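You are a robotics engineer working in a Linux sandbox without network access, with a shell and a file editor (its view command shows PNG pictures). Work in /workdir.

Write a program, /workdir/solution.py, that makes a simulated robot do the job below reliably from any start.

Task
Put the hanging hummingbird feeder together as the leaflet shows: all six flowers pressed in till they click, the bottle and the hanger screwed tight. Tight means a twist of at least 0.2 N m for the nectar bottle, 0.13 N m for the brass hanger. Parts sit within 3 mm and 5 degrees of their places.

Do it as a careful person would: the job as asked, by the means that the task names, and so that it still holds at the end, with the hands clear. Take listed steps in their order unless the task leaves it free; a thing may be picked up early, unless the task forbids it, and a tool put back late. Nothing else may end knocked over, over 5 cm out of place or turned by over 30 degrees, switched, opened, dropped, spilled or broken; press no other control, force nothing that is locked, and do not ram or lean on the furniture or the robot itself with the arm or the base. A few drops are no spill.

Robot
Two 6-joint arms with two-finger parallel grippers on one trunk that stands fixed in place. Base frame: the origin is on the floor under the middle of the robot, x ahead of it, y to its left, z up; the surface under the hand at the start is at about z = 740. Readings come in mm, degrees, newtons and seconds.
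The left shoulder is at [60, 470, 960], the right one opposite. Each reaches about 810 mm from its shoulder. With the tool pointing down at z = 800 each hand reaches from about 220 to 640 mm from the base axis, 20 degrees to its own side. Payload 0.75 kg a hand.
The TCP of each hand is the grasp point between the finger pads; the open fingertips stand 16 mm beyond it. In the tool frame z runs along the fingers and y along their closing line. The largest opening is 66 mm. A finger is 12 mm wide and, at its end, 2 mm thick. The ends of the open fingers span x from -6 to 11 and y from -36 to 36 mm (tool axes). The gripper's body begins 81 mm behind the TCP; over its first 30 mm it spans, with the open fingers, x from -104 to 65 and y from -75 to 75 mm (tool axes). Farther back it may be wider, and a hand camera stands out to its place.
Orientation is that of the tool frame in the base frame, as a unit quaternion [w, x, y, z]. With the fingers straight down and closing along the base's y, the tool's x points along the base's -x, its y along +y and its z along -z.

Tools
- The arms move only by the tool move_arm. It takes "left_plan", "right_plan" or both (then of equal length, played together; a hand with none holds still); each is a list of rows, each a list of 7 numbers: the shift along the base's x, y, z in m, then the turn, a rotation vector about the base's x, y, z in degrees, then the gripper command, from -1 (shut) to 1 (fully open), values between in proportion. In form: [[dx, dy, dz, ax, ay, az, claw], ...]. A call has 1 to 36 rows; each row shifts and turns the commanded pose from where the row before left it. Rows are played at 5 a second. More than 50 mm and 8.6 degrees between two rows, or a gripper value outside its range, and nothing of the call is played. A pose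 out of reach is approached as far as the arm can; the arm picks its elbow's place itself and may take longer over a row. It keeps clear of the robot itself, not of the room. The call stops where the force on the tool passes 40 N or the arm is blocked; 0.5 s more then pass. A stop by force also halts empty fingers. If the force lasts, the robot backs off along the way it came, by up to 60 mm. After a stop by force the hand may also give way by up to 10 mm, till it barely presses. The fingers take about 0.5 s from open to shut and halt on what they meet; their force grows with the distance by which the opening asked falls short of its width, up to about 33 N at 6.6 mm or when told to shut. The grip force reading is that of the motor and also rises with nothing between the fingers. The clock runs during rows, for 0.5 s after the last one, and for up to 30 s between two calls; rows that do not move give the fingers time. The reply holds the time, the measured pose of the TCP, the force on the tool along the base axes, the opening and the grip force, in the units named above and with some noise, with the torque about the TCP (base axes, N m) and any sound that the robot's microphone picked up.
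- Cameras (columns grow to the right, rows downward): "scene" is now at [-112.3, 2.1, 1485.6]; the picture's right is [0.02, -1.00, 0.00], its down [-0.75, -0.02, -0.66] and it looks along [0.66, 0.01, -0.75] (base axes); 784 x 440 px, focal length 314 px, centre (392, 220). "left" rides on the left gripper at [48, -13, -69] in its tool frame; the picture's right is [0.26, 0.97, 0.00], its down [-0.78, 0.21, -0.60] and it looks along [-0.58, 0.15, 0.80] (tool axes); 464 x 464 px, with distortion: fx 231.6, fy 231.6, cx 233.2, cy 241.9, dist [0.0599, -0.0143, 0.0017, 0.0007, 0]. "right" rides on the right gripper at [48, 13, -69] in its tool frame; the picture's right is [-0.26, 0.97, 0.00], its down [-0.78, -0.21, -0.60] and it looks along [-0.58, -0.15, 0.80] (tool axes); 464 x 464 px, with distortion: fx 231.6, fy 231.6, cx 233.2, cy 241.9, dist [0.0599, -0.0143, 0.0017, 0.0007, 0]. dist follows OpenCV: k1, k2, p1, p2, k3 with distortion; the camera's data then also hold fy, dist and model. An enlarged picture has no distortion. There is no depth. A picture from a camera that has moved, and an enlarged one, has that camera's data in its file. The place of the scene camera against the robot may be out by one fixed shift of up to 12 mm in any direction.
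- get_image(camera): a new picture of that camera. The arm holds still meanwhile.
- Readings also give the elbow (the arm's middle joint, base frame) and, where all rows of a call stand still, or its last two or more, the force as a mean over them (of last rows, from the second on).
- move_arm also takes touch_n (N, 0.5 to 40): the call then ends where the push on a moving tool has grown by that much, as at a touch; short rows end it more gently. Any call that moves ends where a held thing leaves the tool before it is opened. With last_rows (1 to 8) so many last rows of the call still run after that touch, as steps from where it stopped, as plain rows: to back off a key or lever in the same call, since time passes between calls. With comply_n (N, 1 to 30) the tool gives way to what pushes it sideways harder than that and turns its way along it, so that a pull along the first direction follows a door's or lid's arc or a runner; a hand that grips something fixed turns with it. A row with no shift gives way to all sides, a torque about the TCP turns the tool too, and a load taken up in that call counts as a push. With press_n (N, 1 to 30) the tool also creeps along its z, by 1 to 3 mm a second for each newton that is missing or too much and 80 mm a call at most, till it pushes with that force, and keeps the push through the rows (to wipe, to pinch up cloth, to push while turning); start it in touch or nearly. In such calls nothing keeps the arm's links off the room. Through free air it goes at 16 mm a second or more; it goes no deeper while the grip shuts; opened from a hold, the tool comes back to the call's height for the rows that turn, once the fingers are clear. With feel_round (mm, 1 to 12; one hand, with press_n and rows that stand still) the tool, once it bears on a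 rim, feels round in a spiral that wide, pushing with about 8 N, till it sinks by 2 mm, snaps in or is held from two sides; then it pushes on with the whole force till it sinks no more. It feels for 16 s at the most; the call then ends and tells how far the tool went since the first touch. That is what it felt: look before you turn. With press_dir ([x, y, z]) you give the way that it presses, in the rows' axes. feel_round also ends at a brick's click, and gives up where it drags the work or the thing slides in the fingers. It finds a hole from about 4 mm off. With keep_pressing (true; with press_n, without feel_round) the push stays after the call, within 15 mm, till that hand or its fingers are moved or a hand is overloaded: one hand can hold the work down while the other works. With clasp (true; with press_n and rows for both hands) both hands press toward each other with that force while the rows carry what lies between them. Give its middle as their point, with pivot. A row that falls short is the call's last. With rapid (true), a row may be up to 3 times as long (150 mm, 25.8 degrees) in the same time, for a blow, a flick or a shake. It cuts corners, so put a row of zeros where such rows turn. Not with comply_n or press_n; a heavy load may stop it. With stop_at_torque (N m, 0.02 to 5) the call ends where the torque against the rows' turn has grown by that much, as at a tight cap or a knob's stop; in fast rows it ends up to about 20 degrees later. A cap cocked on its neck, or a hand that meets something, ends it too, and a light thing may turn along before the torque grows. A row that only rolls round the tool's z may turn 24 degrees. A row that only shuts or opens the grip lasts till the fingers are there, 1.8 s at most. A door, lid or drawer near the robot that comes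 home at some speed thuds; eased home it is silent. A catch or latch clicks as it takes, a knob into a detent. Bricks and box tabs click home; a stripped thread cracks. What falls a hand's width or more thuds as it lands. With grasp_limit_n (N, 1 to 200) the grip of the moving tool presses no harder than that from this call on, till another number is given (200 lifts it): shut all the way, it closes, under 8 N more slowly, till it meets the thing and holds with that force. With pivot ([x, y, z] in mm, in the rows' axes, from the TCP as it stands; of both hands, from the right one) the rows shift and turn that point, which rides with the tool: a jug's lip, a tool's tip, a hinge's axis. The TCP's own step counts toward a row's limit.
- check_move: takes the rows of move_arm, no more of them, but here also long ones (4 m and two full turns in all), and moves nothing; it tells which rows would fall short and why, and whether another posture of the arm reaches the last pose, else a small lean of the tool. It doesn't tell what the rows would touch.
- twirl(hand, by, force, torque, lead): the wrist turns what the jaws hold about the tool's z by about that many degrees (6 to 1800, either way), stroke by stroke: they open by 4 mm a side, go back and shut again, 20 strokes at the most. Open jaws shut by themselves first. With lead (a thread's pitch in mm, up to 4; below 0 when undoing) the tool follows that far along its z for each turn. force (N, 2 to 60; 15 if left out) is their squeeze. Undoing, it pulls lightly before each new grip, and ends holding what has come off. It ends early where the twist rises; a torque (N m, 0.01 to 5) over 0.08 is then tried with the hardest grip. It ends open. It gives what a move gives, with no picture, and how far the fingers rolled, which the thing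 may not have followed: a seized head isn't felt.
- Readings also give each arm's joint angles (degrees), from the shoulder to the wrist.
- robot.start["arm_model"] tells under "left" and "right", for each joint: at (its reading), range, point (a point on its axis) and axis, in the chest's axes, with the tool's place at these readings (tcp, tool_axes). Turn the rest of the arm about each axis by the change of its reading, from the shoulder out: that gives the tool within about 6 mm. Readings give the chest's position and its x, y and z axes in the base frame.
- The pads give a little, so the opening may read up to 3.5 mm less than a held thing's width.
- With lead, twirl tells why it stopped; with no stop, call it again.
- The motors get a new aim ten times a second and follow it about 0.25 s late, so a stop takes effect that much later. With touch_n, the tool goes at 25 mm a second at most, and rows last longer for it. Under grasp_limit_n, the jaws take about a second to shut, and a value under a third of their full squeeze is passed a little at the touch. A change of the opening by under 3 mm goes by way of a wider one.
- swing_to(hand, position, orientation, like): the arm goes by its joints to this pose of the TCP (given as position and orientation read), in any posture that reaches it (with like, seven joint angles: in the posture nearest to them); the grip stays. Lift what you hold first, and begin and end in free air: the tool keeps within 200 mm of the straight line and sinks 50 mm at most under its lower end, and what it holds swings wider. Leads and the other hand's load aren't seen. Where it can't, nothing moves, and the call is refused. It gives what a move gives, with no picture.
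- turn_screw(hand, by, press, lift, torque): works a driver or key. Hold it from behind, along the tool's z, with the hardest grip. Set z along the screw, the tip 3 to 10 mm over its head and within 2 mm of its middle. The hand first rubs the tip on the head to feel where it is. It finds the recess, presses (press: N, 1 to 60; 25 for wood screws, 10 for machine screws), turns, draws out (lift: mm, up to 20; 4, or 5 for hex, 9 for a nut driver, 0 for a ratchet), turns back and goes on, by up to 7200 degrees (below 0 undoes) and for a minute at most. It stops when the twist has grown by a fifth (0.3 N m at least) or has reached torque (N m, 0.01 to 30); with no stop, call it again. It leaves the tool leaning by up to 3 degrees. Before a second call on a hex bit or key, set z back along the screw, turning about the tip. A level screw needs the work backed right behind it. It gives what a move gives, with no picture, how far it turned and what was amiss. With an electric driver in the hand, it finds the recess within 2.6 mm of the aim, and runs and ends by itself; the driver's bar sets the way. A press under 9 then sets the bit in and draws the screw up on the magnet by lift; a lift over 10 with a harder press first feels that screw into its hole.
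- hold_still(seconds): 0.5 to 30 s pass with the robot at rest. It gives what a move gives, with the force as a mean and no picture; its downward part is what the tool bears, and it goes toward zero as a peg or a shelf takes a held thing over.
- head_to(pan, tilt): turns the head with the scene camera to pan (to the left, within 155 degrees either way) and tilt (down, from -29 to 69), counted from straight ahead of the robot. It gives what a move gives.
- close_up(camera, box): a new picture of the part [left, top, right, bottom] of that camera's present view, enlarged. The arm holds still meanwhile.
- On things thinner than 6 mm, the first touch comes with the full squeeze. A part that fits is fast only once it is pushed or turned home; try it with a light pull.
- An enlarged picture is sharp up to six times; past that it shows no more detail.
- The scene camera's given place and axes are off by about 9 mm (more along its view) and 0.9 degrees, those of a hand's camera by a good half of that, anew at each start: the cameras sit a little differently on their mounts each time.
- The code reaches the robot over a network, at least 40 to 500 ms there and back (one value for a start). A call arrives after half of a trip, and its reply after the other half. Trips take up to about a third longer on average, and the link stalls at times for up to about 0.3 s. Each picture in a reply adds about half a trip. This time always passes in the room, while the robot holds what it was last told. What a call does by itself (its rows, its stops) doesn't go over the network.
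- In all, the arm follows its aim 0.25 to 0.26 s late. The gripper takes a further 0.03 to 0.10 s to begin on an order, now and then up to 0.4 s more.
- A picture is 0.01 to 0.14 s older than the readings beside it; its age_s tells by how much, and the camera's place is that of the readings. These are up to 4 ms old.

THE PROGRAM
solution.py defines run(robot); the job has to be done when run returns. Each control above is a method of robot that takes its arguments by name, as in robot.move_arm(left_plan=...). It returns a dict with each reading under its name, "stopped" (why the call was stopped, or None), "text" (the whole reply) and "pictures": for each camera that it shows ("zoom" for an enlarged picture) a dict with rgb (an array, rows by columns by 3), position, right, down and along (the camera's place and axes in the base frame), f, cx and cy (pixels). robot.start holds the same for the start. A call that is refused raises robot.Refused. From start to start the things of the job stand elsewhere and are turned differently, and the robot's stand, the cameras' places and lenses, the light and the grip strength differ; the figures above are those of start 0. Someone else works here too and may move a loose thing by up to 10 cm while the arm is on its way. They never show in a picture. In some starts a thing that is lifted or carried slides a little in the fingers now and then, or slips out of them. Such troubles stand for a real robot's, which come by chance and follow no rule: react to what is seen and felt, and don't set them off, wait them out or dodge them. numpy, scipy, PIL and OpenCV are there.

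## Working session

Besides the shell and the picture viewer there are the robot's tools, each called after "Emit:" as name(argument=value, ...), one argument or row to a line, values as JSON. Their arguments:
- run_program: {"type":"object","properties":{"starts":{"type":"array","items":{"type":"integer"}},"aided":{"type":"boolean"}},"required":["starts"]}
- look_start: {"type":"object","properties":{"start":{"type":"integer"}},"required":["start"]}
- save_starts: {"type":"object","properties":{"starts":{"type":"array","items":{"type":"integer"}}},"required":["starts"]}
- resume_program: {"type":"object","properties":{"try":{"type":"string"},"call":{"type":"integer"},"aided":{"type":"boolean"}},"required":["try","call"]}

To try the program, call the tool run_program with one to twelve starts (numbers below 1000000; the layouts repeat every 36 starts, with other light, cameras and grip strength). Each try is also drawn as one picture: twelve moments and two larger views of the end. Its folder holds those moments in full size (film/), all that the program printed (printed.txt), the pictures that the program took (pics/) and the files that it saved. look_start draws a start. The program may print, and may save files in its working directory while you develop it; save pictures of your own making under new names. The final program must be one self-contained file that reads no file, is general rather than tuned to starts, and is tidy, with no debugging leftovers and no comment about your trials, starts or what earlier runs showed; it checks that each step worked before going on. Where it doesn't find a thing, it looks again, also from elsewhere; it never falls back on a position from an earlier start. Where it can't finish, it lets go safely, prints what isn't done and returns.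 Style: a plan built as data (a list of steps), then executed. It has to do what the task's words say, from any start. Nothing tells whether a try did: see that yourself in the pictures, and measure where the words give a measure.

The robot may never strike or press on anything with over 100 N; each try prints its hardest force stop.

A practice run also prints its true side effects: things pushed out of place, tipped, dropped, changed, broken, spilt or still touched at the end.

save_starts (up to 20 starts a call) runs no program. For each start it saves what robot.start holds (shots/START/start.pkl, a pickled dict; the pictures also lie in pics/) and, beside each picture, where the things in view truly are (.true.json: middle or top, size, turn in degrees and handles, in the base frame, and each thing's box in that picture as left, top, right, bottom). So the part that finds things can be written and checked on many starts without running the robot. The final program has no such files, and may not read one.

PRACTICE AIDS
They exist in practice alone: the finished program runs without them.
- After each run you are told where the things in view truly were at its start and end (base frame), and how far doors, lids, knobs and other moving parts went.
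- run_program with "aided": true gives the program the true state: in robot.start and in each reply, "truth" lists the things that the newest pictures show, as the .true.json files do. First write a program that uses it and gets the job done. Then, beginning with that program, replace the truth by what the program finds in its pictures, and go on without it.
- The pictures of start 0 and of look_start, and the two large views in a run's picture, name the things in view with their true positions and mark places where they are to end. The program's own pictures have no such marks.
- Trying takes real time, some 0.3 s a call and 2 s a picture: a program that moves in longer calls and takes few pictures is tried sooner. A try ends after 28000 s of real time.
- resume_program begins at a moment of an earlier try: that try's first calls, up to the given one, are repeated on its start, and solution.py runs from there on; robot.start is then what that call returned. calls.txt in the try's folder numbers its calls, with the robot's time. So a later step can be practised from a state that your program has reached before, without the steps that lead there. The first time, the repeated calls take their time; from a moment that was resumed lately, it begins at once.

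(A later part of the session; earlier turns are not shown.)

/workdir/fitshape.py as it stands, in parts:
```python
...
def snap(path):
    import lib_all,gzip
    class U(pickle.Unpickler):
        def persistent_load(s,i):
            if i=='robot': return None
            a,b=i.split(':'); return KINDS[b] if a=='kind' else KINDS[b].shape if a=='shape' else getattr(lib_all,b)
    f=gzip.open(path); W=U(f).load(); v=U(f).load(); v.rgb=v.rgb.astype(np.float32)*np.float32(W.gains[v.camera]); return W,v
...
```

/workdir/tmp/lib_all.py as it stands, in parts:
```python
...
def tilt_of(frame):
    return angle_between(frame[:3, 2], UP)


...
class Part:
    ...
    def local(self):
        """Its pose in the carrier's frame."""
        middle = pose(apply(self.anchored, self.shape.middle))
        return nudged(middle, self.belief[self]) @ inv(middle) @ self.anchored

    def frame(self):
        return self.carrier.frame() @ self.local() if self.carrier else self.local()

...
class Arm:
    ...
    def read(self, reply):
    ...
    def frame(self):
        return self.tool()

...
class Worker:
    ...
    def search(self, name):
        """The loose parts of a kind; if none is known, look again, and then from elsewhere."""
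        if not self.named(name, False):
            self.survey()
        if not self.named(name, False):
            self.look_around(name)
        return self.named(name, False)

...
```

View /workdir/tmp/m.png

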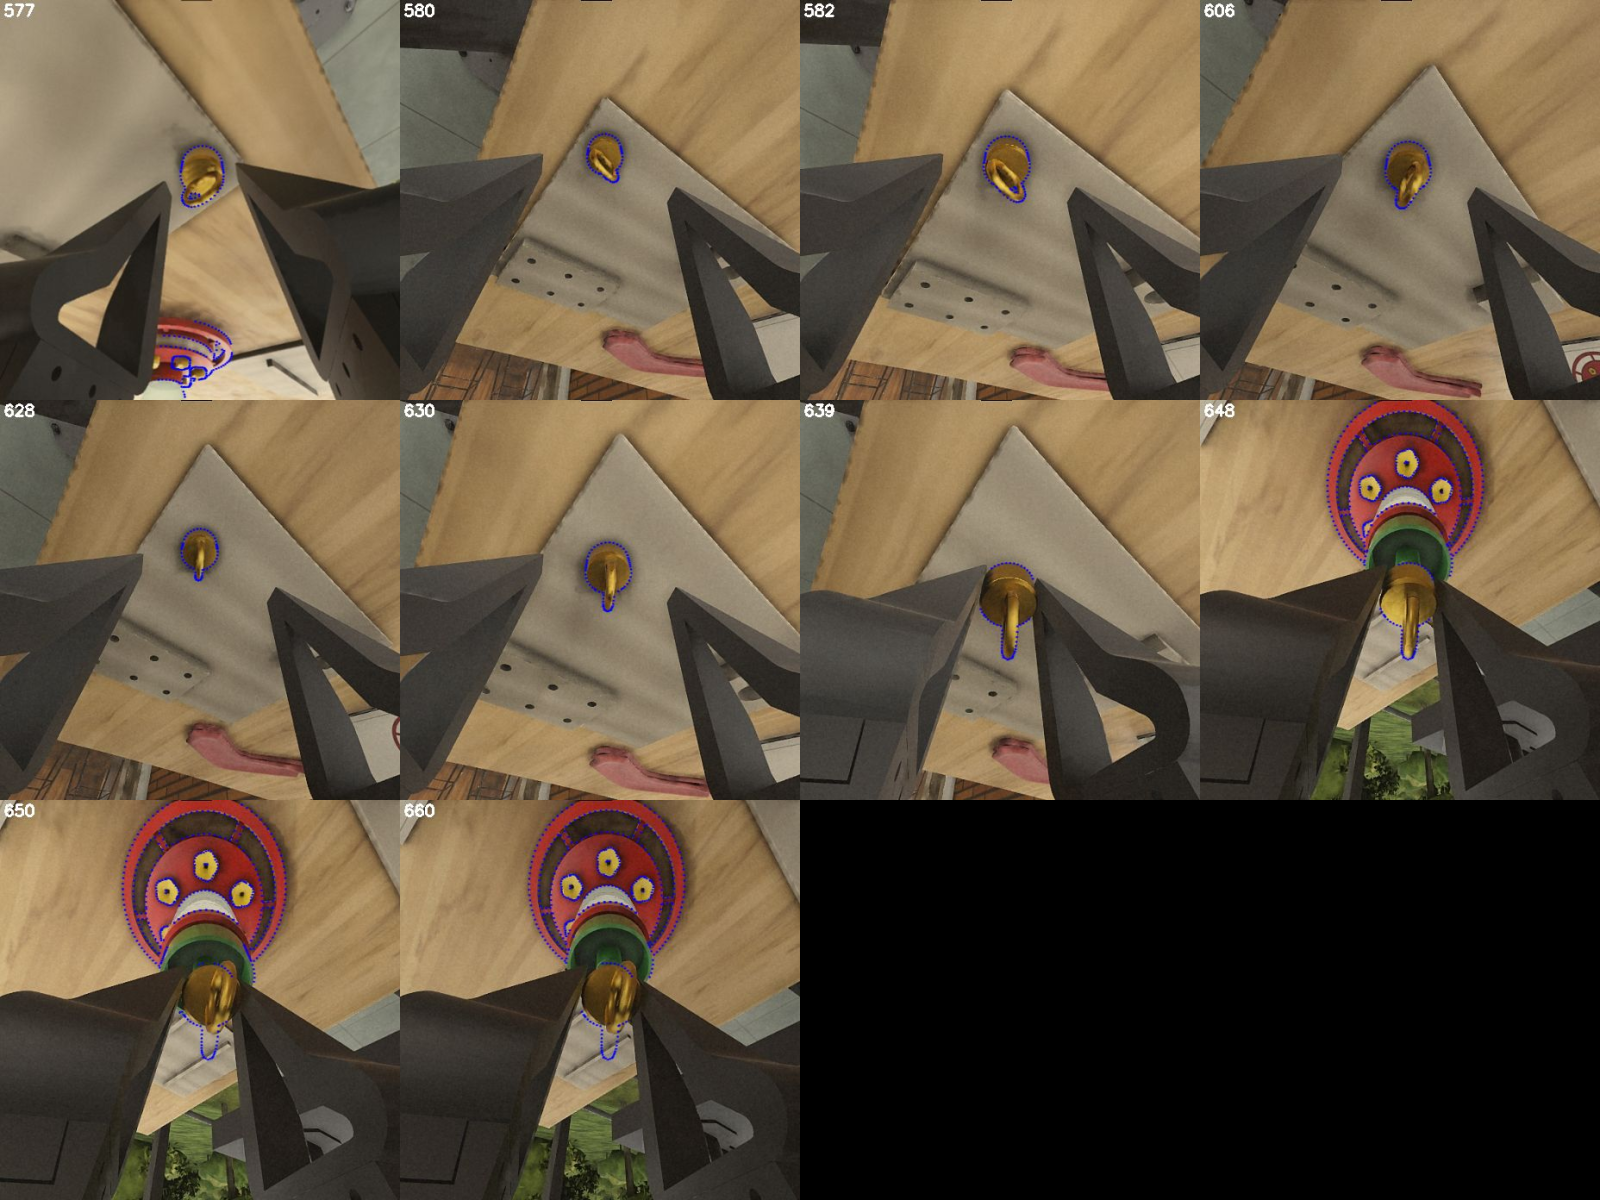

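```bash
cd /workdir; ls runs/046_start35/snap* | xargs -n1 basename | tr '\n' ' '; sed -n 1,25p fitshape.py; cat > t50.py <<'E'
from fitshape import *
import sys
for n in sys.argv[2:]:
    W,v=snap(f'runs/{sys.argv[1]}/snap{n}.gz')
    h=[p for p in W.parts if p.name=='hanger'][0]
    print(n,'local',h.local()[:3,3].round(1),'tilt',round(tilt_of(h.local()),1),'frame',h.frame()[:3,3].round(1))
    for s in W.slabs:
        if s.top[2,3]<760: print('  slab',s.top[:3,3].round(1),getattr(s,'half',None))
    for hand in ('left','right'): print(hand,W.belief[hand,'mount'].round(1),W.belief[hand,'joints'].round(1))
E
python3 t50.py 046_start35 650; cat src/g_world.py | sed -n 1,250p
```

```text
snap212.gz snap271.gz snap650.gz snap653.gz snap655.gz snap660.gz snap662.gz snap756.gz snap797.gz from dv import *
def visible(v,sh,fr,others=()):
    eye=inv(fr)[:3,3]; sp=6/v.scale(apply(fr,sh.middle)); P,T=sh.contour(eye,sp)
    uv=v.project(apply(fr,P)); n=v.normals(fr,P,T)
    d=np.max([v.cast([(sh,fr),*others],uv+s*n)[1] for s in(-.2,.2)],axis=0)
    return sp,P,uv,n,(norm(P-eye,axis=1)<d+.7)&v.shows(uv,5)
def edges(v,uv,n,span):
    o=np.arange(-span-2,span+2.01,.25); S=v.sample(uv[:,None]+o[None,:,None]*n[:,None])
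    S=S+v.sample(uv[:,None]+o[None,:,None]*n[:,None]+1.5*(n@[[0,1],[-1,0]])[:,None])+v.sample(uv[:,None]+o[None,:,None]*n[:,None]-1.5*(n@[[0,1],[-1,0]])[:,None])
    g=norm(ndimage.gaussian_filter1d(S/3,3,axis=1,order=1),axis=2)*4
    pk=np.zeros_like(g,bool); pk[:,1:-1]=(g[:,1:-1]>=g[:,:-2])&(g[:,1:-1]>g[:,2:]); pk[:,abs(o)>span]=0
    m=pk*np.sqrt(g)*(1-.6*(o/span)**2); b=m.argmax(1); G=g[np.arange(len(b)),b]
    return o[b],np.clip((G-1.5)/6,0,1)*(m.max(1)>0)
def bundle(make,par,sd,views,spans=(8,6,4,3,2.5,2,2),psd=(2,2,2,1,1,3)):
    names=list(par); x0=np.array([par[k] for k in names],float); x=x0.copy(); sd=np.array([sd.get(k,2.) for k in names]); N=len(x); V=len(views); ch=np.zeros((V,6))
    mk_=lambda x:make(**dict(zip(names,x)))
    for span in spans:
        sh=mk_(x); shs=[mk_(x+1e-4*e) for e in np.eye(N)]; J=[];Y=[];Wt=[]
        for i,(v,f0,others) in enumerate(views):
            fr=nudged(f0,ch[i],sh.middle); sp,P,uv,n,ok=visible(v,sh,fr,others)
            if ok.sum()<5: continue
            o,w=edges(v,uv[ok],n[ok],span); j=np.zeros((ok.sum(),N+6*V))
            for k,s2 in enumerate(shs):
                P2=s2.contour(inv(fr)[:3,3],sp)[0]
                if len(P2)==len(P): j[:,k]=((v.project(apply(fr,P2))-uv)*n).sum(1)[ok]/1e-4
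650 local [-1.   0.1 16. ] tilt 179.2 frame [535.9 219.7 931.4]
  slab [404.  463.4 749. ] (130, 120)
  slab [455.8 458.8 759. ] (7, 100)
  slab [352.2 468.  759. ] (7, 100)
  slab [411.3 -53.7 749. ] (130, 120)
left [-2.3 -0.3 -3.3 -0.2 -0.5 -0.3] [-1.8  0.4 -0.2  4.8 -0.8 -1.4]
right [-0.3  1.3 -6.8  0.4 -0.3  0.2] [ 0.5  0.3 -0.3 -1.5 -0.2 -1.4]


# ----------------------------------------------------------------- the table

class Slab(NamedTuple):
    """A raised flat on the table: the pose of its top, its half sizes and its corner radius."""
    top: np.ndarray
    half: tuple
    rounding: float = 0.0

    def aside(self, points):
        beyond = abs(apply(inv(self.top), points)[..., :2]) - self.half
        return norm(np.maximum(beyond, 0), axis=-1) + np.minimum(beyond.max(-1), 0) - self.rounding

    def distance(self, points):
        gaps = np.stack([self.aside(points), points[..., 2] - self.top[2, 3]], -1)
        return norm(np.maximum(gaps, 0), axis=-1) + np.minimum(gaps.max(-1), 0)


BOARD = ((0, 0, 9), (130, 120))
BLOCKS = [((-58, -75, 21), (64, 41)), ((77, 62, 25), (31, 31))]
BARS = [((52, 0, 19), (7, 100)), ((-52, 0, 19), (7, 100))]
BLOCK_HOLES = np.array([(x, y, 21) for x in (-104, -58, -12) for y in (-97, -53)] + [(77, 62, 25)], float)
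LEDGES = {"cover": (5, 59), "ring": (7, 86)}  # height and radius of what a dropped part may lie on
TABLE_TOP = Slab(pose((0, 0, TABLE)), (3000, 3000))
ROBOT_DECK = Slab(pose((0, 0, 835)), (195, 700))
CELL = 3.0
MAP = grid(*(np.arange(low, high, CELL) for low, high in WORKSPACE.T + [(0, 70), (0, 0)]), [TABLE])[:, :, 0]


def cells(points):
    """The indices of the map's cells under these points."""
    return tuple(np.clip((points[:, :2] - WORKSPACE[0]) // CELL, 0, np.array(MAP.shape[:2]) - 1).astype(int).T)


def squared(frame, rest):
    """The frame with its axis set plumb, if that of the pose at rest is."""
    if 1 < tilt_of(rest) < 179:
        return frame
    return pose(frame[:3, 3], swing(frame[:3, 2], rest[:3, 2]) @ frame[:3, :3])


class World:
    """What the cameras have shown of the table and the parts on it."""

    ZOOM = 4

    def __init__(self, robot):
        self.robot, self.belief = robot, Belief()
        self.arms = {hand: Arm(robot, hand, self.belief) for hand in HANDS}
        self.parts, self.boards, self.slabs, self.holes, self.refuted, self.gains = [], [], [], [], [], {}
        self.room, self.leeway = np.zeros(MAP.shape[:2]), np.full(MAP.shape[:2], 200.0)
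        self.belief.fade("scene", 0.0, variance(8.0, 0.7))
        self.fingers = {hand: [] for hand in HANDS}
        for hand, arm in self.arms.items():
            self.find_fingers(arm, View(robot.start["pictures"][hand], hand))

    # cameras

    def eye(self, view):
        """The true pose of the camera that has just taken this picture."""
        if view.camera == "scene":
            return nudged(view.reported, self.belief["scene"])
        arm = self.arms[view.camera]
        return arm.tool(view.q) @ arm.camera()

    def eye_blocks(self, view):
        return ["scene"] if view.camera == "scene" else [(view.camera, "mount"), *self.arms[view.camera].blocks()]

    def develop(self, picture, camera):
        """A view with its white balance taken from the wood, and the fingers masked."""
        view = View(picture, camera, self.gains.get(camera, 1.0))
        arm = self.arms.get(camera)
        if arm:
            arm.q = view.q = arm.kinematics.joints(view.reported @ inv(arm.mount))
            view.block_fingers(inv(arm.camera()), arm.opening)
        if camera not in self.gains:
            rgb, shown = self.overhead(view, 0)
            rgb = rgb[shown & (rgb.max(2) > 70)]
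            warmth = rgb[:, 0] / (rgb[:, 2] + 1)
            wood = rgb[(warmth > np.percentile(warmth, 45)) & (warmth < np.percentile(warmth, 80))]
            self.gains[camera] = WOOD / np.median(wood, axis=0)
            view.rgb *= np.float32(self.gains[camera])
        return view

    def hand_view(self, arm):
        return self.develop(self.robot.get_image(camera=arm.hand)["pictures"][arm.hand], arm.hand)

    def piece(self, camera, corner, size):
        box = [*map(float, corner), *map(float, corner + size)]
        return self.robot.close_up(camera=camera, box=box)["pictures"]["zoom"]

    def enlarged(self, view, part):
        """A closer view of what lies round a part."""
        size = view.size // self.ZOOM
        corner = np.clip(view.project(apply(inv(self.eye(view)), part.middle())) - size / 2, 0, view.size - size)
        return self.develop(self.piece(view.camera, corner.round(), size), view.camera)

    def scene_view(self):
        """The whole table, pieced together from enlarged pictures."""
        whole = View(self.robot.get_image(camera="scene")["pictures"]["scene"], "scene")
        corners = np.r_[grid(*WORKSPACE.T, [TABLE]).reshape(-1, 3), [[700, 0, TABLE + 170]]]
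        pixels = whole.project(apply(inv(self.eye(whole)), corners))
        tile = whole.size // self.ZOOM
        counts = np.minimum(np.ceil(np.ptp(pixels, axis=0) / tile), self.ZOOM).astype(int)
        first = np.clip((pixels.min(0) + pixels.max(0) - counts * tile) // 2, 0, whole.size - counts * tile)
        tiles = [[self.piece("scene", corner, tile) for corner in column]
                 for column in first + grid(*map(range, counts)) * tile]
        rgb = np.hstack([np.vstack([piece["rgb"] for piece in column]) for column in tiles])
        return self.develop(dict(tiles[0][0], rgb=rgb), "scene")

    def overhead(self, view, height):
        """The picture as seen from straight above, true at a height over the table."""
        points = apply(inv(self.eye(view)), MAP + UP * height)
        pixels = view.project(points)
        return view.sample(pixels), view.shows(pixels) & (points[..., 2] > 50)

    def find_fingers(self, arm, view):
        """Place a camera on its hand by the fingertips. A fit counts only if the earlier ones do not outvote it."""
        fit, places, mount = view.find_fingers(inv(arm.camera()), arm.opening), self.fingers[arm.hand], (arm.hand, "mount")
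        if fit.support > 0.6:
            places.append(fit.frame[:3, 3])
            alike = norm(np.array(places)[:, None] - places, axis=2) < 2.5
            if alike[-1].sum() > alike[~alike[-1]].sum(1).max(initial=0):
                if norm(places[-1] - inv(arm.camera())[:3, 3]) > 3:
                    self.belief.fade(mount, 1.0, variance(4.0, 0.2))
                self.belief.learn_fit([mount], lambda: inv(arm.camera()), fit, np.zeros(3), variance(0.25, 0.2))

    # boards and free room

    def find_boards(self, view):
        rgb, shown = self.overhead(view, BOARD[0][2])
        coloured = np.max([likeness(rgb, colour) for colour in (RED, GREEN, YELLOW)], axis=0) > 0
        grey = np.clip((rgb[..., 2] / (rgb.max(2) + 1) - 0.74) / 0.08, -1, 1) * (shown & ~coloured)
        grey = np.pad(np.where(rgb.max(2) < 60, 0, grey), 30).astype(np.float32)
        patch = grid(*[np.arange(-64, 65) * CELL] * 2, [0])[:, :, 0]
        yaws, scores = np.arange(-90, 90, 1.5), []
        for yaw in yaws:
            aside = Slab(pose(axes=about_z(yaw)), BOARD[1]).aside(patch)
            template = np.select([aside < -15, aside < 0, aside < 12], [0.3, 1, -1], 0)
            scores.append(cv2.matchTemplate(grey, (template / abs(template).sum()).astype(np.float32), cv2.TM_CCORR))
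        scores, self.boards = np.array(scores), []
        middles = MAP[34:-34, 34:-34]
        scores[:, middles[..., 0] > 660] = 0
        while scores.max() > 0.4 and len(self.boards) < 2:
            k, i, j = np.unravel_index(scores.argmax(), scores.shape)
            scores[:, norm(middles - middles[i, j], axis=2) < 220] = 0
            fits = [self.align_board(view, pose(middles[i, j], about_z(yaws[k] + quarter))) for quarter in (0, 90)]
            frames = [self.eye(view) @ fit.frame @ pose(axes=about_z(half))
                      for fit in sorted(fits, key=lambda fit: -fit.seen) for half in (0, 180)]
            holes = [self.dark_holes(view, frame) for frame in frames]
            frame = frames[np.argmax(holes) if max(holes) > 2 else 0]
            self.boards.append((view.reported, inv(self.eye(view)) @ frame, BLOCKS if max(holes) > 2 else BARS))
        self.lay_boards()

    def lay_boards(self):
        """Put the boards where the scene camera, as now calibrated, saw them."""
        self.slabs, self.holes = [], []
        for reported, seen, holders in self.boards:
            eye = nudged(reported, self.belief["scene"])
            ray = eye[:3, :3] @ seen[:3, 3]
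            frame = pose(eye[:3, 3] + ray * (TABLE - eye[2, 3]) / ray[2], about_z(heading((eye @ seen)[:3, 0])))
            self.slabs += [Slab(frame @ pose(top), half) for top, half in [BOARD, *holders]]
            if holders == BLOCKS:
                self.holes += [Slab(frame @ pose((x, y, BOARD[0][2])), (0, 0), radius)
                               for (x, y, _), radius in zip(BLOCK_HOLES, [8] * 6 + [17])]

    def align_board(self, view, board):
        """Pull a board's pose onto the outline of its top."""
        corners = np.array([(1, 1, 1), (-1, 1, 1), (-1, -1, 1), (1, -1, 1), (1, 1, 1)]) * (*BOARD[1], BOARD[0][2])
        points = np.concatenate([np.linspace(a, b, 40)[2:-2] for a, b in itertools.pairwise(corners)])
        tangents = np.repeat(unit(np.diff(corners, axis=0)), 36, axis=0)
        guess = inv(self.eye(view)) @ board
        sides = np.tile([WHITE, NOTHING], (len(points), 1))
        return view.align(lambda at: (points, view.normals(at, points, tangents), sides),
                          lambda change: nudged(guess, change), variance((5, 5, 0.01), (0.01, 0.01, 2)),
                          9 * view.scale(guess[:3, 3]), view.scale(guess[:3, 3]))

    def dark_holes(self, view, board):
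        """How many round dark spots lie where a board with this pose has its small holes."""
        near = grid(*[np.arange(-12, 13, 1.5)] * 2, [0]).reshape(-1, 3)
        rim = np.array([about_z(angle)[:, 0] * 7.5 for angle in range(0, 360, 45)])
        light = [view.sample(view.project(apply(inv(self.eye(view)) @ board, BLOCK_HOLES[:6, None] + near + offset)))
                 .min(2) for offset in [np.zeros(3), *rim]]
        return int(((np.min(light[1:], axis=0) - 1.6 * light[0]).max(1) > 10).sum())

    def not_wood(self, view, height):
        rgb, shown = self.overhead(view, height)
        coloured = np.max([likeness(rgb, colour) for colour in (RED, GREEN, YELLOW, WHITE)], axis=0) > -0.4
        return coloured | (likeness(rgb, DARK) > 0) | ~shown

    def find_room(self, view):
        """How far each place is from the table's edge and from foreign things, and from the tall ones at the back."""
        pixels = view.project(apply(inv(self.eye(view)), MAP))
        known = (view.cast(self.things(view), pixels)[2] >= 0).reshape(MAP.shape[:2])
        for slab in self.slabs:
            known |= slab.aside(MAP) < 10
        foreign = self.not_wood(view, 0) & ~ndimage.binary_dilation(known, iterations=4)
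        foreign = ndimage.binary_opening(np.pad(foreign, 3, constant_values=True), iterations=2)
        self.room = CELL * ndimage.distance_transform_edt(~foreign)[3:-3, 3:-3]
        self.room = np.minimum(self.room, WORKSPACE[1, 0] - 60 - MAP[..., 0])
        tall = foreign[3:-3, 3:-3] & (MAP[..., 0] > 600)
        for height in (40, 80, 120, 160):
            tall &= ndimage.binary_dilation(self.not_wood(view, height), iterations=2)
        labels, _ = ndimage.label(ndimage.binary_opening(tall, iterations=2))
        tall = np.isin(labels, labels[-4]) & (labels > 0)
        tall[-1] = True
        self.leeway = CELL * ndimage.distance_transform_edt(~tall)

    def wall_distances(self, points):
        """How far points are from the tall things at the back, and from the unknown on either side of the table."""
        back = np.maximum(self.leeway[cells(points)] - 10, points[:, 2] - TABLE - 280)
        return np.array([back, points[:, 1] - SIDES[0], SIDES[1] - points[:, 1]])

    def ledges(self):
        return [Slab(part.frame() @ pose(UP * height), (0, 0), radius) for name, (height, radius) in LEDGES.items()
                for part in self.parts if part.fitted and part.name == name]

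    def floor(self, points, margin=0.0):
        """The height of what a thing would stand on at these places."""
        heights = [np.where(slab.aside(points) < margin, slab.top[2, 3], TABLE) for slab in self.slabs + self.ledges()]
        floor = np.max([np.full(points.shape[:-1], TABLE), *heights], axis=0)
        for hole in self.holes:
            floor[hole.aside(points) < -margin] = hole.top[2, 3]
        return floor

    def lowered(self, shape, frame, along=UP):
        """The frame slid along a direction till the part rests."""
        for _ in range(3):
            hull = apply(frame, shape.hull)
            frame = shifted(frame, along / along[2] * (self.floor(hull) - hull[:, 2]).max())
        return frame

    def rest_doubt(self, shape, frame, aside):
        """The doubt about a part that was lowered; it is larger where it may lean on an edge."""
        hull = apply(frame, shape.hull)
        feet = hull[hull[:, 2] < hull[:, 2].min() + 2]
        if np.ptp([self.floor(feet, -11), self.floor(feet, 11)]) > 1:
            return variance((aside, aside, 5), (5, 5, 30))
        if 10 < tilt_of(frame) < 170:
            spin = np.r_[0, 0, 0, 10 * frame[:3, 2]]
            return variance((aside, aside, 1), (2.5, 2.5, 30)) + np.outer(spin, spin)
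        return variance((aside, aside, 0.4), (0.4, 0.4, 30))

    # parts

    def things(self, view, but=None):
        eye = inv(self.eye(view))
        return [(part.shape, eye @ part.frame()) for part in self.parts if part is not but]
```

```bash
cd /workdir; cat > t51.py <<'E'
import re,glob
for f in sorted(glob.glob('runs/04[26]_start*/trace.txt')):
    L=open(f).read().split('\n'); out=[]; on=False
    for i,l in enumerate(L):
        if l.startswith('pick hanger'):
            m=re.search(r'(left|right) spin (\S+) slant (\S+)',l); on=f'{m[1][0]}{m[3]}'
        elif on and (m:=re.search(r'tcp \[\S+,(\S+)\].*open (\S+)',l)) and float(m[2])<28:
            out.append(f'{on}:{m[2]}@{m[1][:3]}'); on=False
        elif 'TROUBLE' in l and 'hanger' in l: out.append('['+' '.join(l.split()[7:10])+']')
        elif l.startswith('hover hanger'): out.append('H')
    print(f[5:16],' '.join(out)[:330])
E
python3 t51.py; sed -n 250,459p src/g_world.py
```

```text
042_start20 [is not where] [is not where] [is not where] [is not where] [is out of] [is out of] [is not where] [is not where]
042_start21 l0:24.9@757 H l0:25.2@951 l0:24.6@953 l0:24.9@948 l0:25.2@947
042_start22 r0:25.1@768 l0:24.9@767 H l0:24.6@953 l0:25.3@950 l0:24.6@950 l0:25.1@948
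042_start23 r-34:25.2@760 l-34:24.1@765 l0:24.8@759 [has slipped out] l0:25.0@759 H l0:24.7@947 l0:25.0@950 l0:24.7@949 l0:25.2@942
042_start24 
042_start25 r24:25.2@759 l0:25.0@760 H H H H [is not where] l0:25.0@950 l0:25.0@950 l0:24.5@950 l0:25.2@948 l0:25.2@949 l0:24.7@944
042_start26 r0:25.1@759 l0:24.1@760 H l0:25.1@950 l0:24.9@948 l0:24.7@945 l0:25.1@947
042_start27 r-57:24.7@757 l0:25.0@768 H l0:25.2@951 l0:23.9@949 l0:25.0@944 l0:24.7@946
042_start28 [is not where] r0:24.8@760 l0:24.8@768 H l0:24.8@951 l0:25.2@950 l0:24.0@947 l0:24.8@950
042_start29 l0:24.0@760 H l0:24.8@949 l0:24.8@949 l0:24.8@951 l0:25.2@947
042_start30 r0:24.8@759 l0:24.1@758 H l0:25.2@948 l0:24.8@952 l0:24.8@947 l0:25.2@948
042_start31 r0:24.9@758 l0:24.0@760 H l0:25.1@949 l0:24.9@946 l0:25.1@949 l0:25.1@943
046_start32 [lies otherwise than] r-39:24.7@758 l0:24.0@759 H l0:25.0@949 l0:25.2@951 l0:24.5@949 l0:25.0@944
046_start33 r0:24.4@761 l0:25.0@759 H l0:25.0@947 l0:25.0@948 l0:24.7@949 l0:25.2@945
046_start34 
046_start35 r0:24.1@759 l0:25.2@766 [has slipped out] l0:25.2@766 [has slipped out] l0:25.2@765 H H [has shifted in] [is not where] [is not where] [is not where] [is not where] [is not where]
046_start56 r-50:25.1@757 l0:24.5@766 H l0:25.1@950 l0:24.6@951 l0:24.8@949 l0:25.1@947
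046_start60 l0:25.0@760 H l0:24.2@948 l0:25.2@946 l0:24.7@942 l0:25.2@950
046_start61 r24:24.9@759 l0:24.1@758 H l0:25.2@953 l0:24.9@946 l0:24.9@947 l0:25.2@949
046_start65 l0:25.0@760 H l0:25.0@954 l0:24.2@947 l0:25.0@946 l0:25.0@947
046_start73 l-34:25.0@761 l0:24.0@760 H l0:25.0@947 l0:25.2@950 l0:24.7@952 l0:25.2@944 l0:25.2@945
046_start75 r123:24.4@762 l-67:24.4@768 l0:24.9@769 H l0:24.1@951 l0:25.1@948 l0:24.8@949 l0:24.9@947
046_start83 l-56:23.9@758 l0:24.9@768 H l0:24.1@948 l0:25.1@948 l0:24.8@944 l0:24.9@945
046_start84 r-34:24.7@760 l0:24.2@768 H H [has shifted in] l0:25.2@768 H H [has shifted in] l0:25.2@759 H l0:25.2@951 l0:24.2@947 l0:25.2@947 l0:25.0@947

    def take_in(self, view, part, fit):
        middle = apply(fit.frame, part.shape.middle)
        error = 0.2 + 0.3 / view.scale(middle)
        ray = middle @ fit.frame[:3, :3] * error / part.shape.extent
        blur = variance(0.5 * error, np.degrees(error / part.shape.extent) * np.array([1, 1, 2]))
        blur[:3, :3] += np.outer(ray, ray)
        return self.belief.learn_fit(self.eye_blocks(view) + part.blocks(),
                                     lambda: inv(self.eye(view)) @ part.frame(), fit, part.shape.middle, blur)

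    def best_fit(self, view, kind, guess, doubt, reach, others):
        """The best of the fits from as many turns about the axis as the doubt calls for."""
        turns = [0.0]
        if kind.period and doubt[5, 5] > 10 ** 2:
            turns = np.arange(0, kind.period, kind.period / 4) - kind.period / 2
        return max((view.refine(kind.shape, guess @ pose(axes=about_z(angle)), doubt, reach, others)
                    for angle in turns), key=lambda fit: fit.support * fit.seen ** 0.3)

    def sight(self, view, part):
        """Correct the belief by the part's outline. True if seen, False if missed, None if out of view."""
        def predict():
            return inv(self.eye(view)) @ part.frame()

        guess, shape, others = predict(), part.shape, self.things(view, part)
        middle = apply(guess, shape.middle)
        if middle[2] < 25 or shape.extent * view.scale(middle) < 8:
            return None
        shown = len(view.outline(shape, guess, others)[0])
        if shown < 14 or (view.camera == "scene" and isinstance(part.carrier, Arm)):
            return None
        doubt = self.belief.doubt(self.eye_blocks(view) + part.blocks(),
                                  lambda: difference(guess, predict(), shape.middle))
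        reach = 2 + 2.5 * np.sqrt(np.trace(doubt[:3, :3]))
        if part.kind.count > 1 and reach > 30:
            return None
        guesses = [view.match(shape, guess, reach, others)[0], guess] if reach > 5 else [guess]
        reach = min(reach, 2 + shape.extent / 12)
        for start in guesses:
            fit = self.best_fit(view, part.kind, start, 2 * doubt + variance(1.3, 0.7), reach, others)
            if fit.support > 0.55 and fit.seen > 10 and self.take_in(view, part, fit):
                return True
        return False if shown > 14 + shape.extent / 3 else None

    def observe(self, view):
        """Sight all parts, the large ones first."""
        seen = {part: self.sight(view, part) for part in sorted(self.parts, key=lambda part: -part.shape.extent)}
        self.lay_boards()
        return seen

    def jolt(self, shift, spin):
        """Allow for the feeder having been pushed about, and its ring and cover turned."""
        for part in self.parts:
            if part.fitted and part.name in ("basin", "ring", "cover"):
                part.loosen(variance((0.1, 0.1, 0), (0, 0, spin)) if part.carrier else variance((shift, shift, 0), 0))

    def seek(self, view, part, spreads):
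        """Sight a part that was missed, allowing for more and more movement."""
        before = self.belief.covariance.copy()
        for spread in spreads:
            if part.fitted:
                self.jolt(spread, min(3 * spread, 25))
            elif part.carrier:
                part.loosen(variance(spread, 2.5 * spread))
            else:
                part.loosen(variance((spread, spread, 0.4), (0.5, 0.5, 3 * spread)))
            if self.sight(view, part):
                return True
        self.belief.covariance = before
        return False

    def landmarks(self):
        """The large parts of the feeder, the largest first."""
        marks = [part for part in self.parts if part.fitted and part.shape.radius > 20]
        return sorted(marks, key=lambda part: -part.shape.extent)

    def review(self, view):
        """Forget the loose parts that are not where they were; true if the feeder, if begun, is found."""
        found = any(self.seek(view, mark, (3, 45)) for mark in self.landmarks())
        self.jolt(1, 20 * found)
        for cover in (mark for mark in self.landmarks() if found and mark.name == "cover"):
            self.turn_to_flowers(view, cover)
        seen = self.observe(view)
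        self.parts[:] = [part for part in self.parts if part.fitted or isinstance(part.carrier, Arm)
                         or (seen[part] or self.seek(view, part, (3,))) and self.plausible(view, part)]
        return found or not self.landmarks()

    def plausible(self, view, part):
        """Whether the colours bear a sighting out, and a part on the feeder has not strayed from its seat."""
        _, score = view.match(part.shape, inv(self.eye(view)) @ part.frame(), 2, self.things(view, part))
        return score > 0.35 and not (part.carrier and norm(self.belief[part][:3]) > 12)

    def turn_to_flowers(self, view, cover):
        """Give the cover the turn at which the flowers in it lie on yellow."""
        petals = [apply(part.local(), (x, y, 17)) for part in self.parts if part.carrier is cover and part.fitted
                  for x, y in ((7, 0), (0, 7), (-7, 0), (0, -7))]
        if petals:
            turns = [pose(axes=about_z(angle)) for angle in range(0, 360, 4)]
            pixels = view.project(np.array([apply(inv(self.eye(view)) @ cover.frame() @ spin, petals) for spin in turns]))
            yellow = ndimage.gaussian_filter1d((likeness(view.sample(pixels), YELLOW) > 0).sum(1) * 1.0, 1, mode="wrap")
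            best = yellow.argmax() if yellow.max() > yellow[0] + 2 else 0
            cover.put(cover.frame() @ turns[best], variance((0.4, 0.4, 0.1), (0.05, 0.05, 4)), cover.carrier)

    def candidates(self, view, kind, tilt, seed, reach, but=None):
        """(quality, pose at rest, fit) for a kind of part that lies at one tilt near a pixel."""
        eye, others = self.eye(view), self.things(view, but)
        ray, shape = eye[:3, :3] @ view.rays(seed)[0], kind.shape
        marks = [profile[:, 1].mean() for colour, profile, _ in shape.bodies if colour == kind.colour]
        marks = [shape.middle] if but else np.outer([marks[-1], marks[0]][:1 + (tilt > 0 and np.ptp(marks) > 50)], UP)
        starts, matches = [], []
        for ledge in [TABLE_TOP, *self.ledges()]:
            point = eye[:3, 3] + ray * (ledge.top[2, 3] + 10 - eye[2, 3]) / ray[2]
            starts += [point] * bool(ledge.aside(point) < 0)
        yaws = range(0, 360, 24) if tilt % 180 else np.arange(0, kind.period or 1, 30)
        for start, mark in itertools.product(starts, marks):
            frames = [self.lowered(shape, pose(start - axes @ mark, axes), ray)
                      for axes in (about_z(yaw) @ turn((tilt, 0, 0)) for yaw in yaws)]
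            found = [view.match(shape, inv(eye) @ frame, reach, others) for frame in frames]
            matches += sorted(found, key=lambda match: -match[1])[:2 if tilt % 180 else 1]
        for frame, score in matches:
            if score > 0.3:
                frame = self.lowered(shape, eye @ frame, eye[:3, :3] @ apply(frame, shape.middle))
                own = np.kron(np.eye(2), frame[:3, :3])
                doubt = own.T @ (self.rest_doubt(shape, frame, 6.0) + variance(1.0, 0.7)) @ own + self.belief.doubt(
                    self.eye_blocks(view), lambda: difference(inv(eye) @ frame, inv(self.eye(view)) @ frame, shape.middle))
                fit = self.best_fit(view, kind, inv(eye) @ frame, doubt, 2 + shape.extent / 10, others)
                yield view.quality(shape, fit, others), frame, fit

    def odds(self, view, kind, tilt, rest, fit):
        """What speaks against a candidate: a rare way to lie, like colours round it, a closer look in vain."""
        refuted = sum(kind is other and abs(tilt_of(place) - tilt) < 20 and norm((place - rest)[:3, 3]) < 15
                      for other, place in self.refuted)
        return kind.rests[tilt] * 0.7 ** refuted * min(1.0, 1.3 - 2 * view.clutter(kind, fit.frame, self.things(view)))

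    def explain(self, view, names, seed, reach):
        """Candidates for a patch: standing parts first, and lying ones unless it is plain already."""
        found = []
        for rank in range(4):
            for name in names:
                for tilt in list(KINDS[name].rests)[rank:rank + 1]:
                    found += [(quality * self.odds(view, KINDS[name], tilt, rest, fit), name, rest, fit)
                              for quality, rest, fit in self.candidates(view, KINDS[name], tilt, seed, reach)]
            if max((quality for quality, *_ in found), default=0) > 0.68:
                break
        return found

    def missing(self):
        return [name for name, kind in KINDS.items() if sum(part.name == name for part in self.parts) < kind.count]

    def patches(self, view, colour, within):
        """Middle (pixel), radius and area (mm) of each unexplained patch of a colour over the table."""
        eye = self.eye(view)
        mask = (likeness(cv2.blur(view.rgb, (3, 3)), colour) > 0.1) & (view.blocked == 0)
        explained = np.zeros_like(mask)
        if len(rows):
            explained[rows, columns] = view.cast(self.things(view), np.c_[columns, rows])[0] == colour
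        mask &= ~ndimage.binary_dilation(explained, iterations=4)
        _, _, boxes, middles = cv2.connectedComponentsWithStats(mask.astype(np.uint8))
        for (_, _, *size, area), seed in zip(boxes[1:], middles[1:]):
            ray = eye[:3, :3] @ view.rays(seed)[0]
            if ray[2] < -0.15:
                places = [eye[:3, 3] + ray * (TABLE + height - eye[2, 3]) / ray[2] for height in (15, 120)]
                scale = view.scale(apply(inv(eye), places[0]))
                if any(within(place) for place in places[:2 if colour == RED else 1]) and area > 25:
                    yield seed, max(size) / 2 / scale, area / scale ** 2

    def detect(self, view, within=lambda place: ((place[:2] > WORKSPACE[0]) & (place[:2] < WORKSPACE[1])).all()):
        """Add the missing parts that this picture shows."""
        for colour in (RED, GREEN, YELLOW):
            added = True
            while added and (names := [name for name in self.missing() if KINDS[name].colour == colour]):
                found, added = [], False
                for seed, radius, area in self.patches(view, colour, within):
                    likely = [name for name in names
                              if area > 6 * KINDS[name].shape.radius and radius < 4 * KINDS[name].shape.extent]
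                    found += self.explain(view, likely, seed, radius + 4)
                for quality, name, frame, fit in sorted(found, key=lambda candidate: -candidate[0]):
                    if quality > 0.28 and name in self.missing():
                        added |= self.adopt(view, name, frame, fit)

    def adopt(self, view, name, rest, fit):
        """Make a part of a fit, unless it lies in one that is known."""
        shape, frame = KINDS[name].shape, self.eye(view) @ fit.frame
        spot = view.project(apply(fit.frame, shape.middle))
        for other in self.parts:
            apart = norm(view.project(apply(inv(self.eye(view)), other.middle())) - spot)
            if other.kind.colour == KINDS[name].colour and apart < 10 * view.scale(fit.frame[:3, 3]):
                return False
            if np.mean(other.shape.distance(apply(inv(other.frame()) @ frame, shape.hull)) < -2) > 0.1:
                return False
        frame = self.lowered(shape, squared(frame, rest), apply(frame, shape.middle) - self.eye(view)[:3, 3])
        part = Part(name, self.belief, frame, self.rest_doubt(shape, frame, 40.0))
        if not self.take_in(view, part, fit):
            return False
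        self.parts.append(part)
        return True

    def reconsider(self, view, part):
        """Try every way in which a part can lie. True if it lies as believed, False if otherwise, None if it is gone."""
        shape, seed = part.shape, view.project(apply(inv(self.eye(view)), part.middle()))
        found = [one for tilt in part.kind.rests for one in self.candidates(view, part.kind, tilt, seed, 18, part)]
        quality, rest, fit = max(found, key=lambda one: one[0] * one[2].support ** 2, default=[0] * 3)
        if quality < 0.33:
            return None
        frame = squared(self.eye(view) @ fit.frame, rest)
        if angle_between(frame[:3, 2], part.frame()[:3, 2]) < 20 and self.seek(view, part, (1, 4)):
            return True
        frame = self.lowered(shape, shifted(frame, part.middle() - apply(frame, shape.middle)))
        part.put(frame, self.rest_doubt(shape, frame, 8.0))
        return False if self.take_in(view, part, fit) else None
```

```bash
cd /workdir; cat lk.py; python3 - <<'E'
import cv2,glob,numpy as np,re
def crop(run,n):
    im=cv2.imread(f'runs/{run}/look{n:04d}.jpg'); return cv2.resize(im[150:330,150:330],None,fx=2.2,fy=2.2,interpolation=cv2.INTER_CUBIC)
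def held(run):
    return [int(m[1]) for l in open(f'runs/{run}/trace.txt') if (m:=re.search(r'look#(\d+) l .*(HAN|han)\*',l))]
T=[]
for run in ['046_start35','046_start84','046_start33','046_start56','046_start83','046_start75']:
    h=held(run); print(run,h)
    for n in {'046_start35':[639,645,648,650],'046_start84':h[:12]}.get(run,h[:1]):
        c=crop(run,n); cv2.putText(c,f'{run[-2:]}:{n}',(4,22),0,.7,(255,255,255),2); T.append(c)
while len(T)%5: T.append(T[0]*0)
cv2.imwrite('tmp/m.png',np.vstack([np.hstack(T[i:i+5]) for i in range(0,len(T),5)]))
E
```

```text
import sys,cv2,glob,numpy as np
# lk.py RUN:n,n,.. ...  -> tmp/m.png ; a trailing z crops the middle
ims=[]
for a in sys.argv[1:]:
    r,ns=a.split(':'); r=r.replace('_','_start')
    for n in ns.split(','):
        z=n.endswith('z'); n=int(n.rstrip('z'))
        f=min(glob.glob(f'runs/{r}/look*.jpg'),key=lambda f:abs(int(f[-8:-4])-n)); im=cv2.imread(f); h,w=im.shape[:2]
        if z: im=im[110:330,135:355].copy(); cv2.putText(im,f[-8:-4],(2,12),0,.4,(255,255,255),1)
        ims.append(cv2.resize(im,(400,400),interpolation=cv2.INTER_AREA if not z else cv2.INTER_CUBIC) if w<500 else cv2.resize(im[60:800,300:1800],(800,400),interpolation=cv2.INTER_AREA))
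rows=[[]]
for im in ims:
    if sum(i.shape[1] for i in rows[-1])+im.shape[1]>1600: rows.append([])
    rows[-1].append(im)
W=max(sum(i.shape[1] for i in r) for r in rows)
cv2.imwrite('tmp/m.png',np.vstack([np.pad(np.hstack(r),((0,0),(0,W-sum(i.shape[1] for i in r)),(0,0))) for r in rows]))
046_start35 [639, 642, 645, 648, 650, 653, 655, 660, 662]
046_start84 [497, 500, 503, 508, 511, 514, 518, 521, 523, 526, 554, 557, 560, 565, 568, 571, 574, 579, 581, 609, 612, 615, 619, 622]
046_start33 [704, 707, 711, 716, 719]
046_start56 [477, 480, 483, 486, 489]
046_start83 [507, 509, 525, 528, 531, 536, 538]
046_start75 [542, 545, 560, 563, 566, 571, 573]
```

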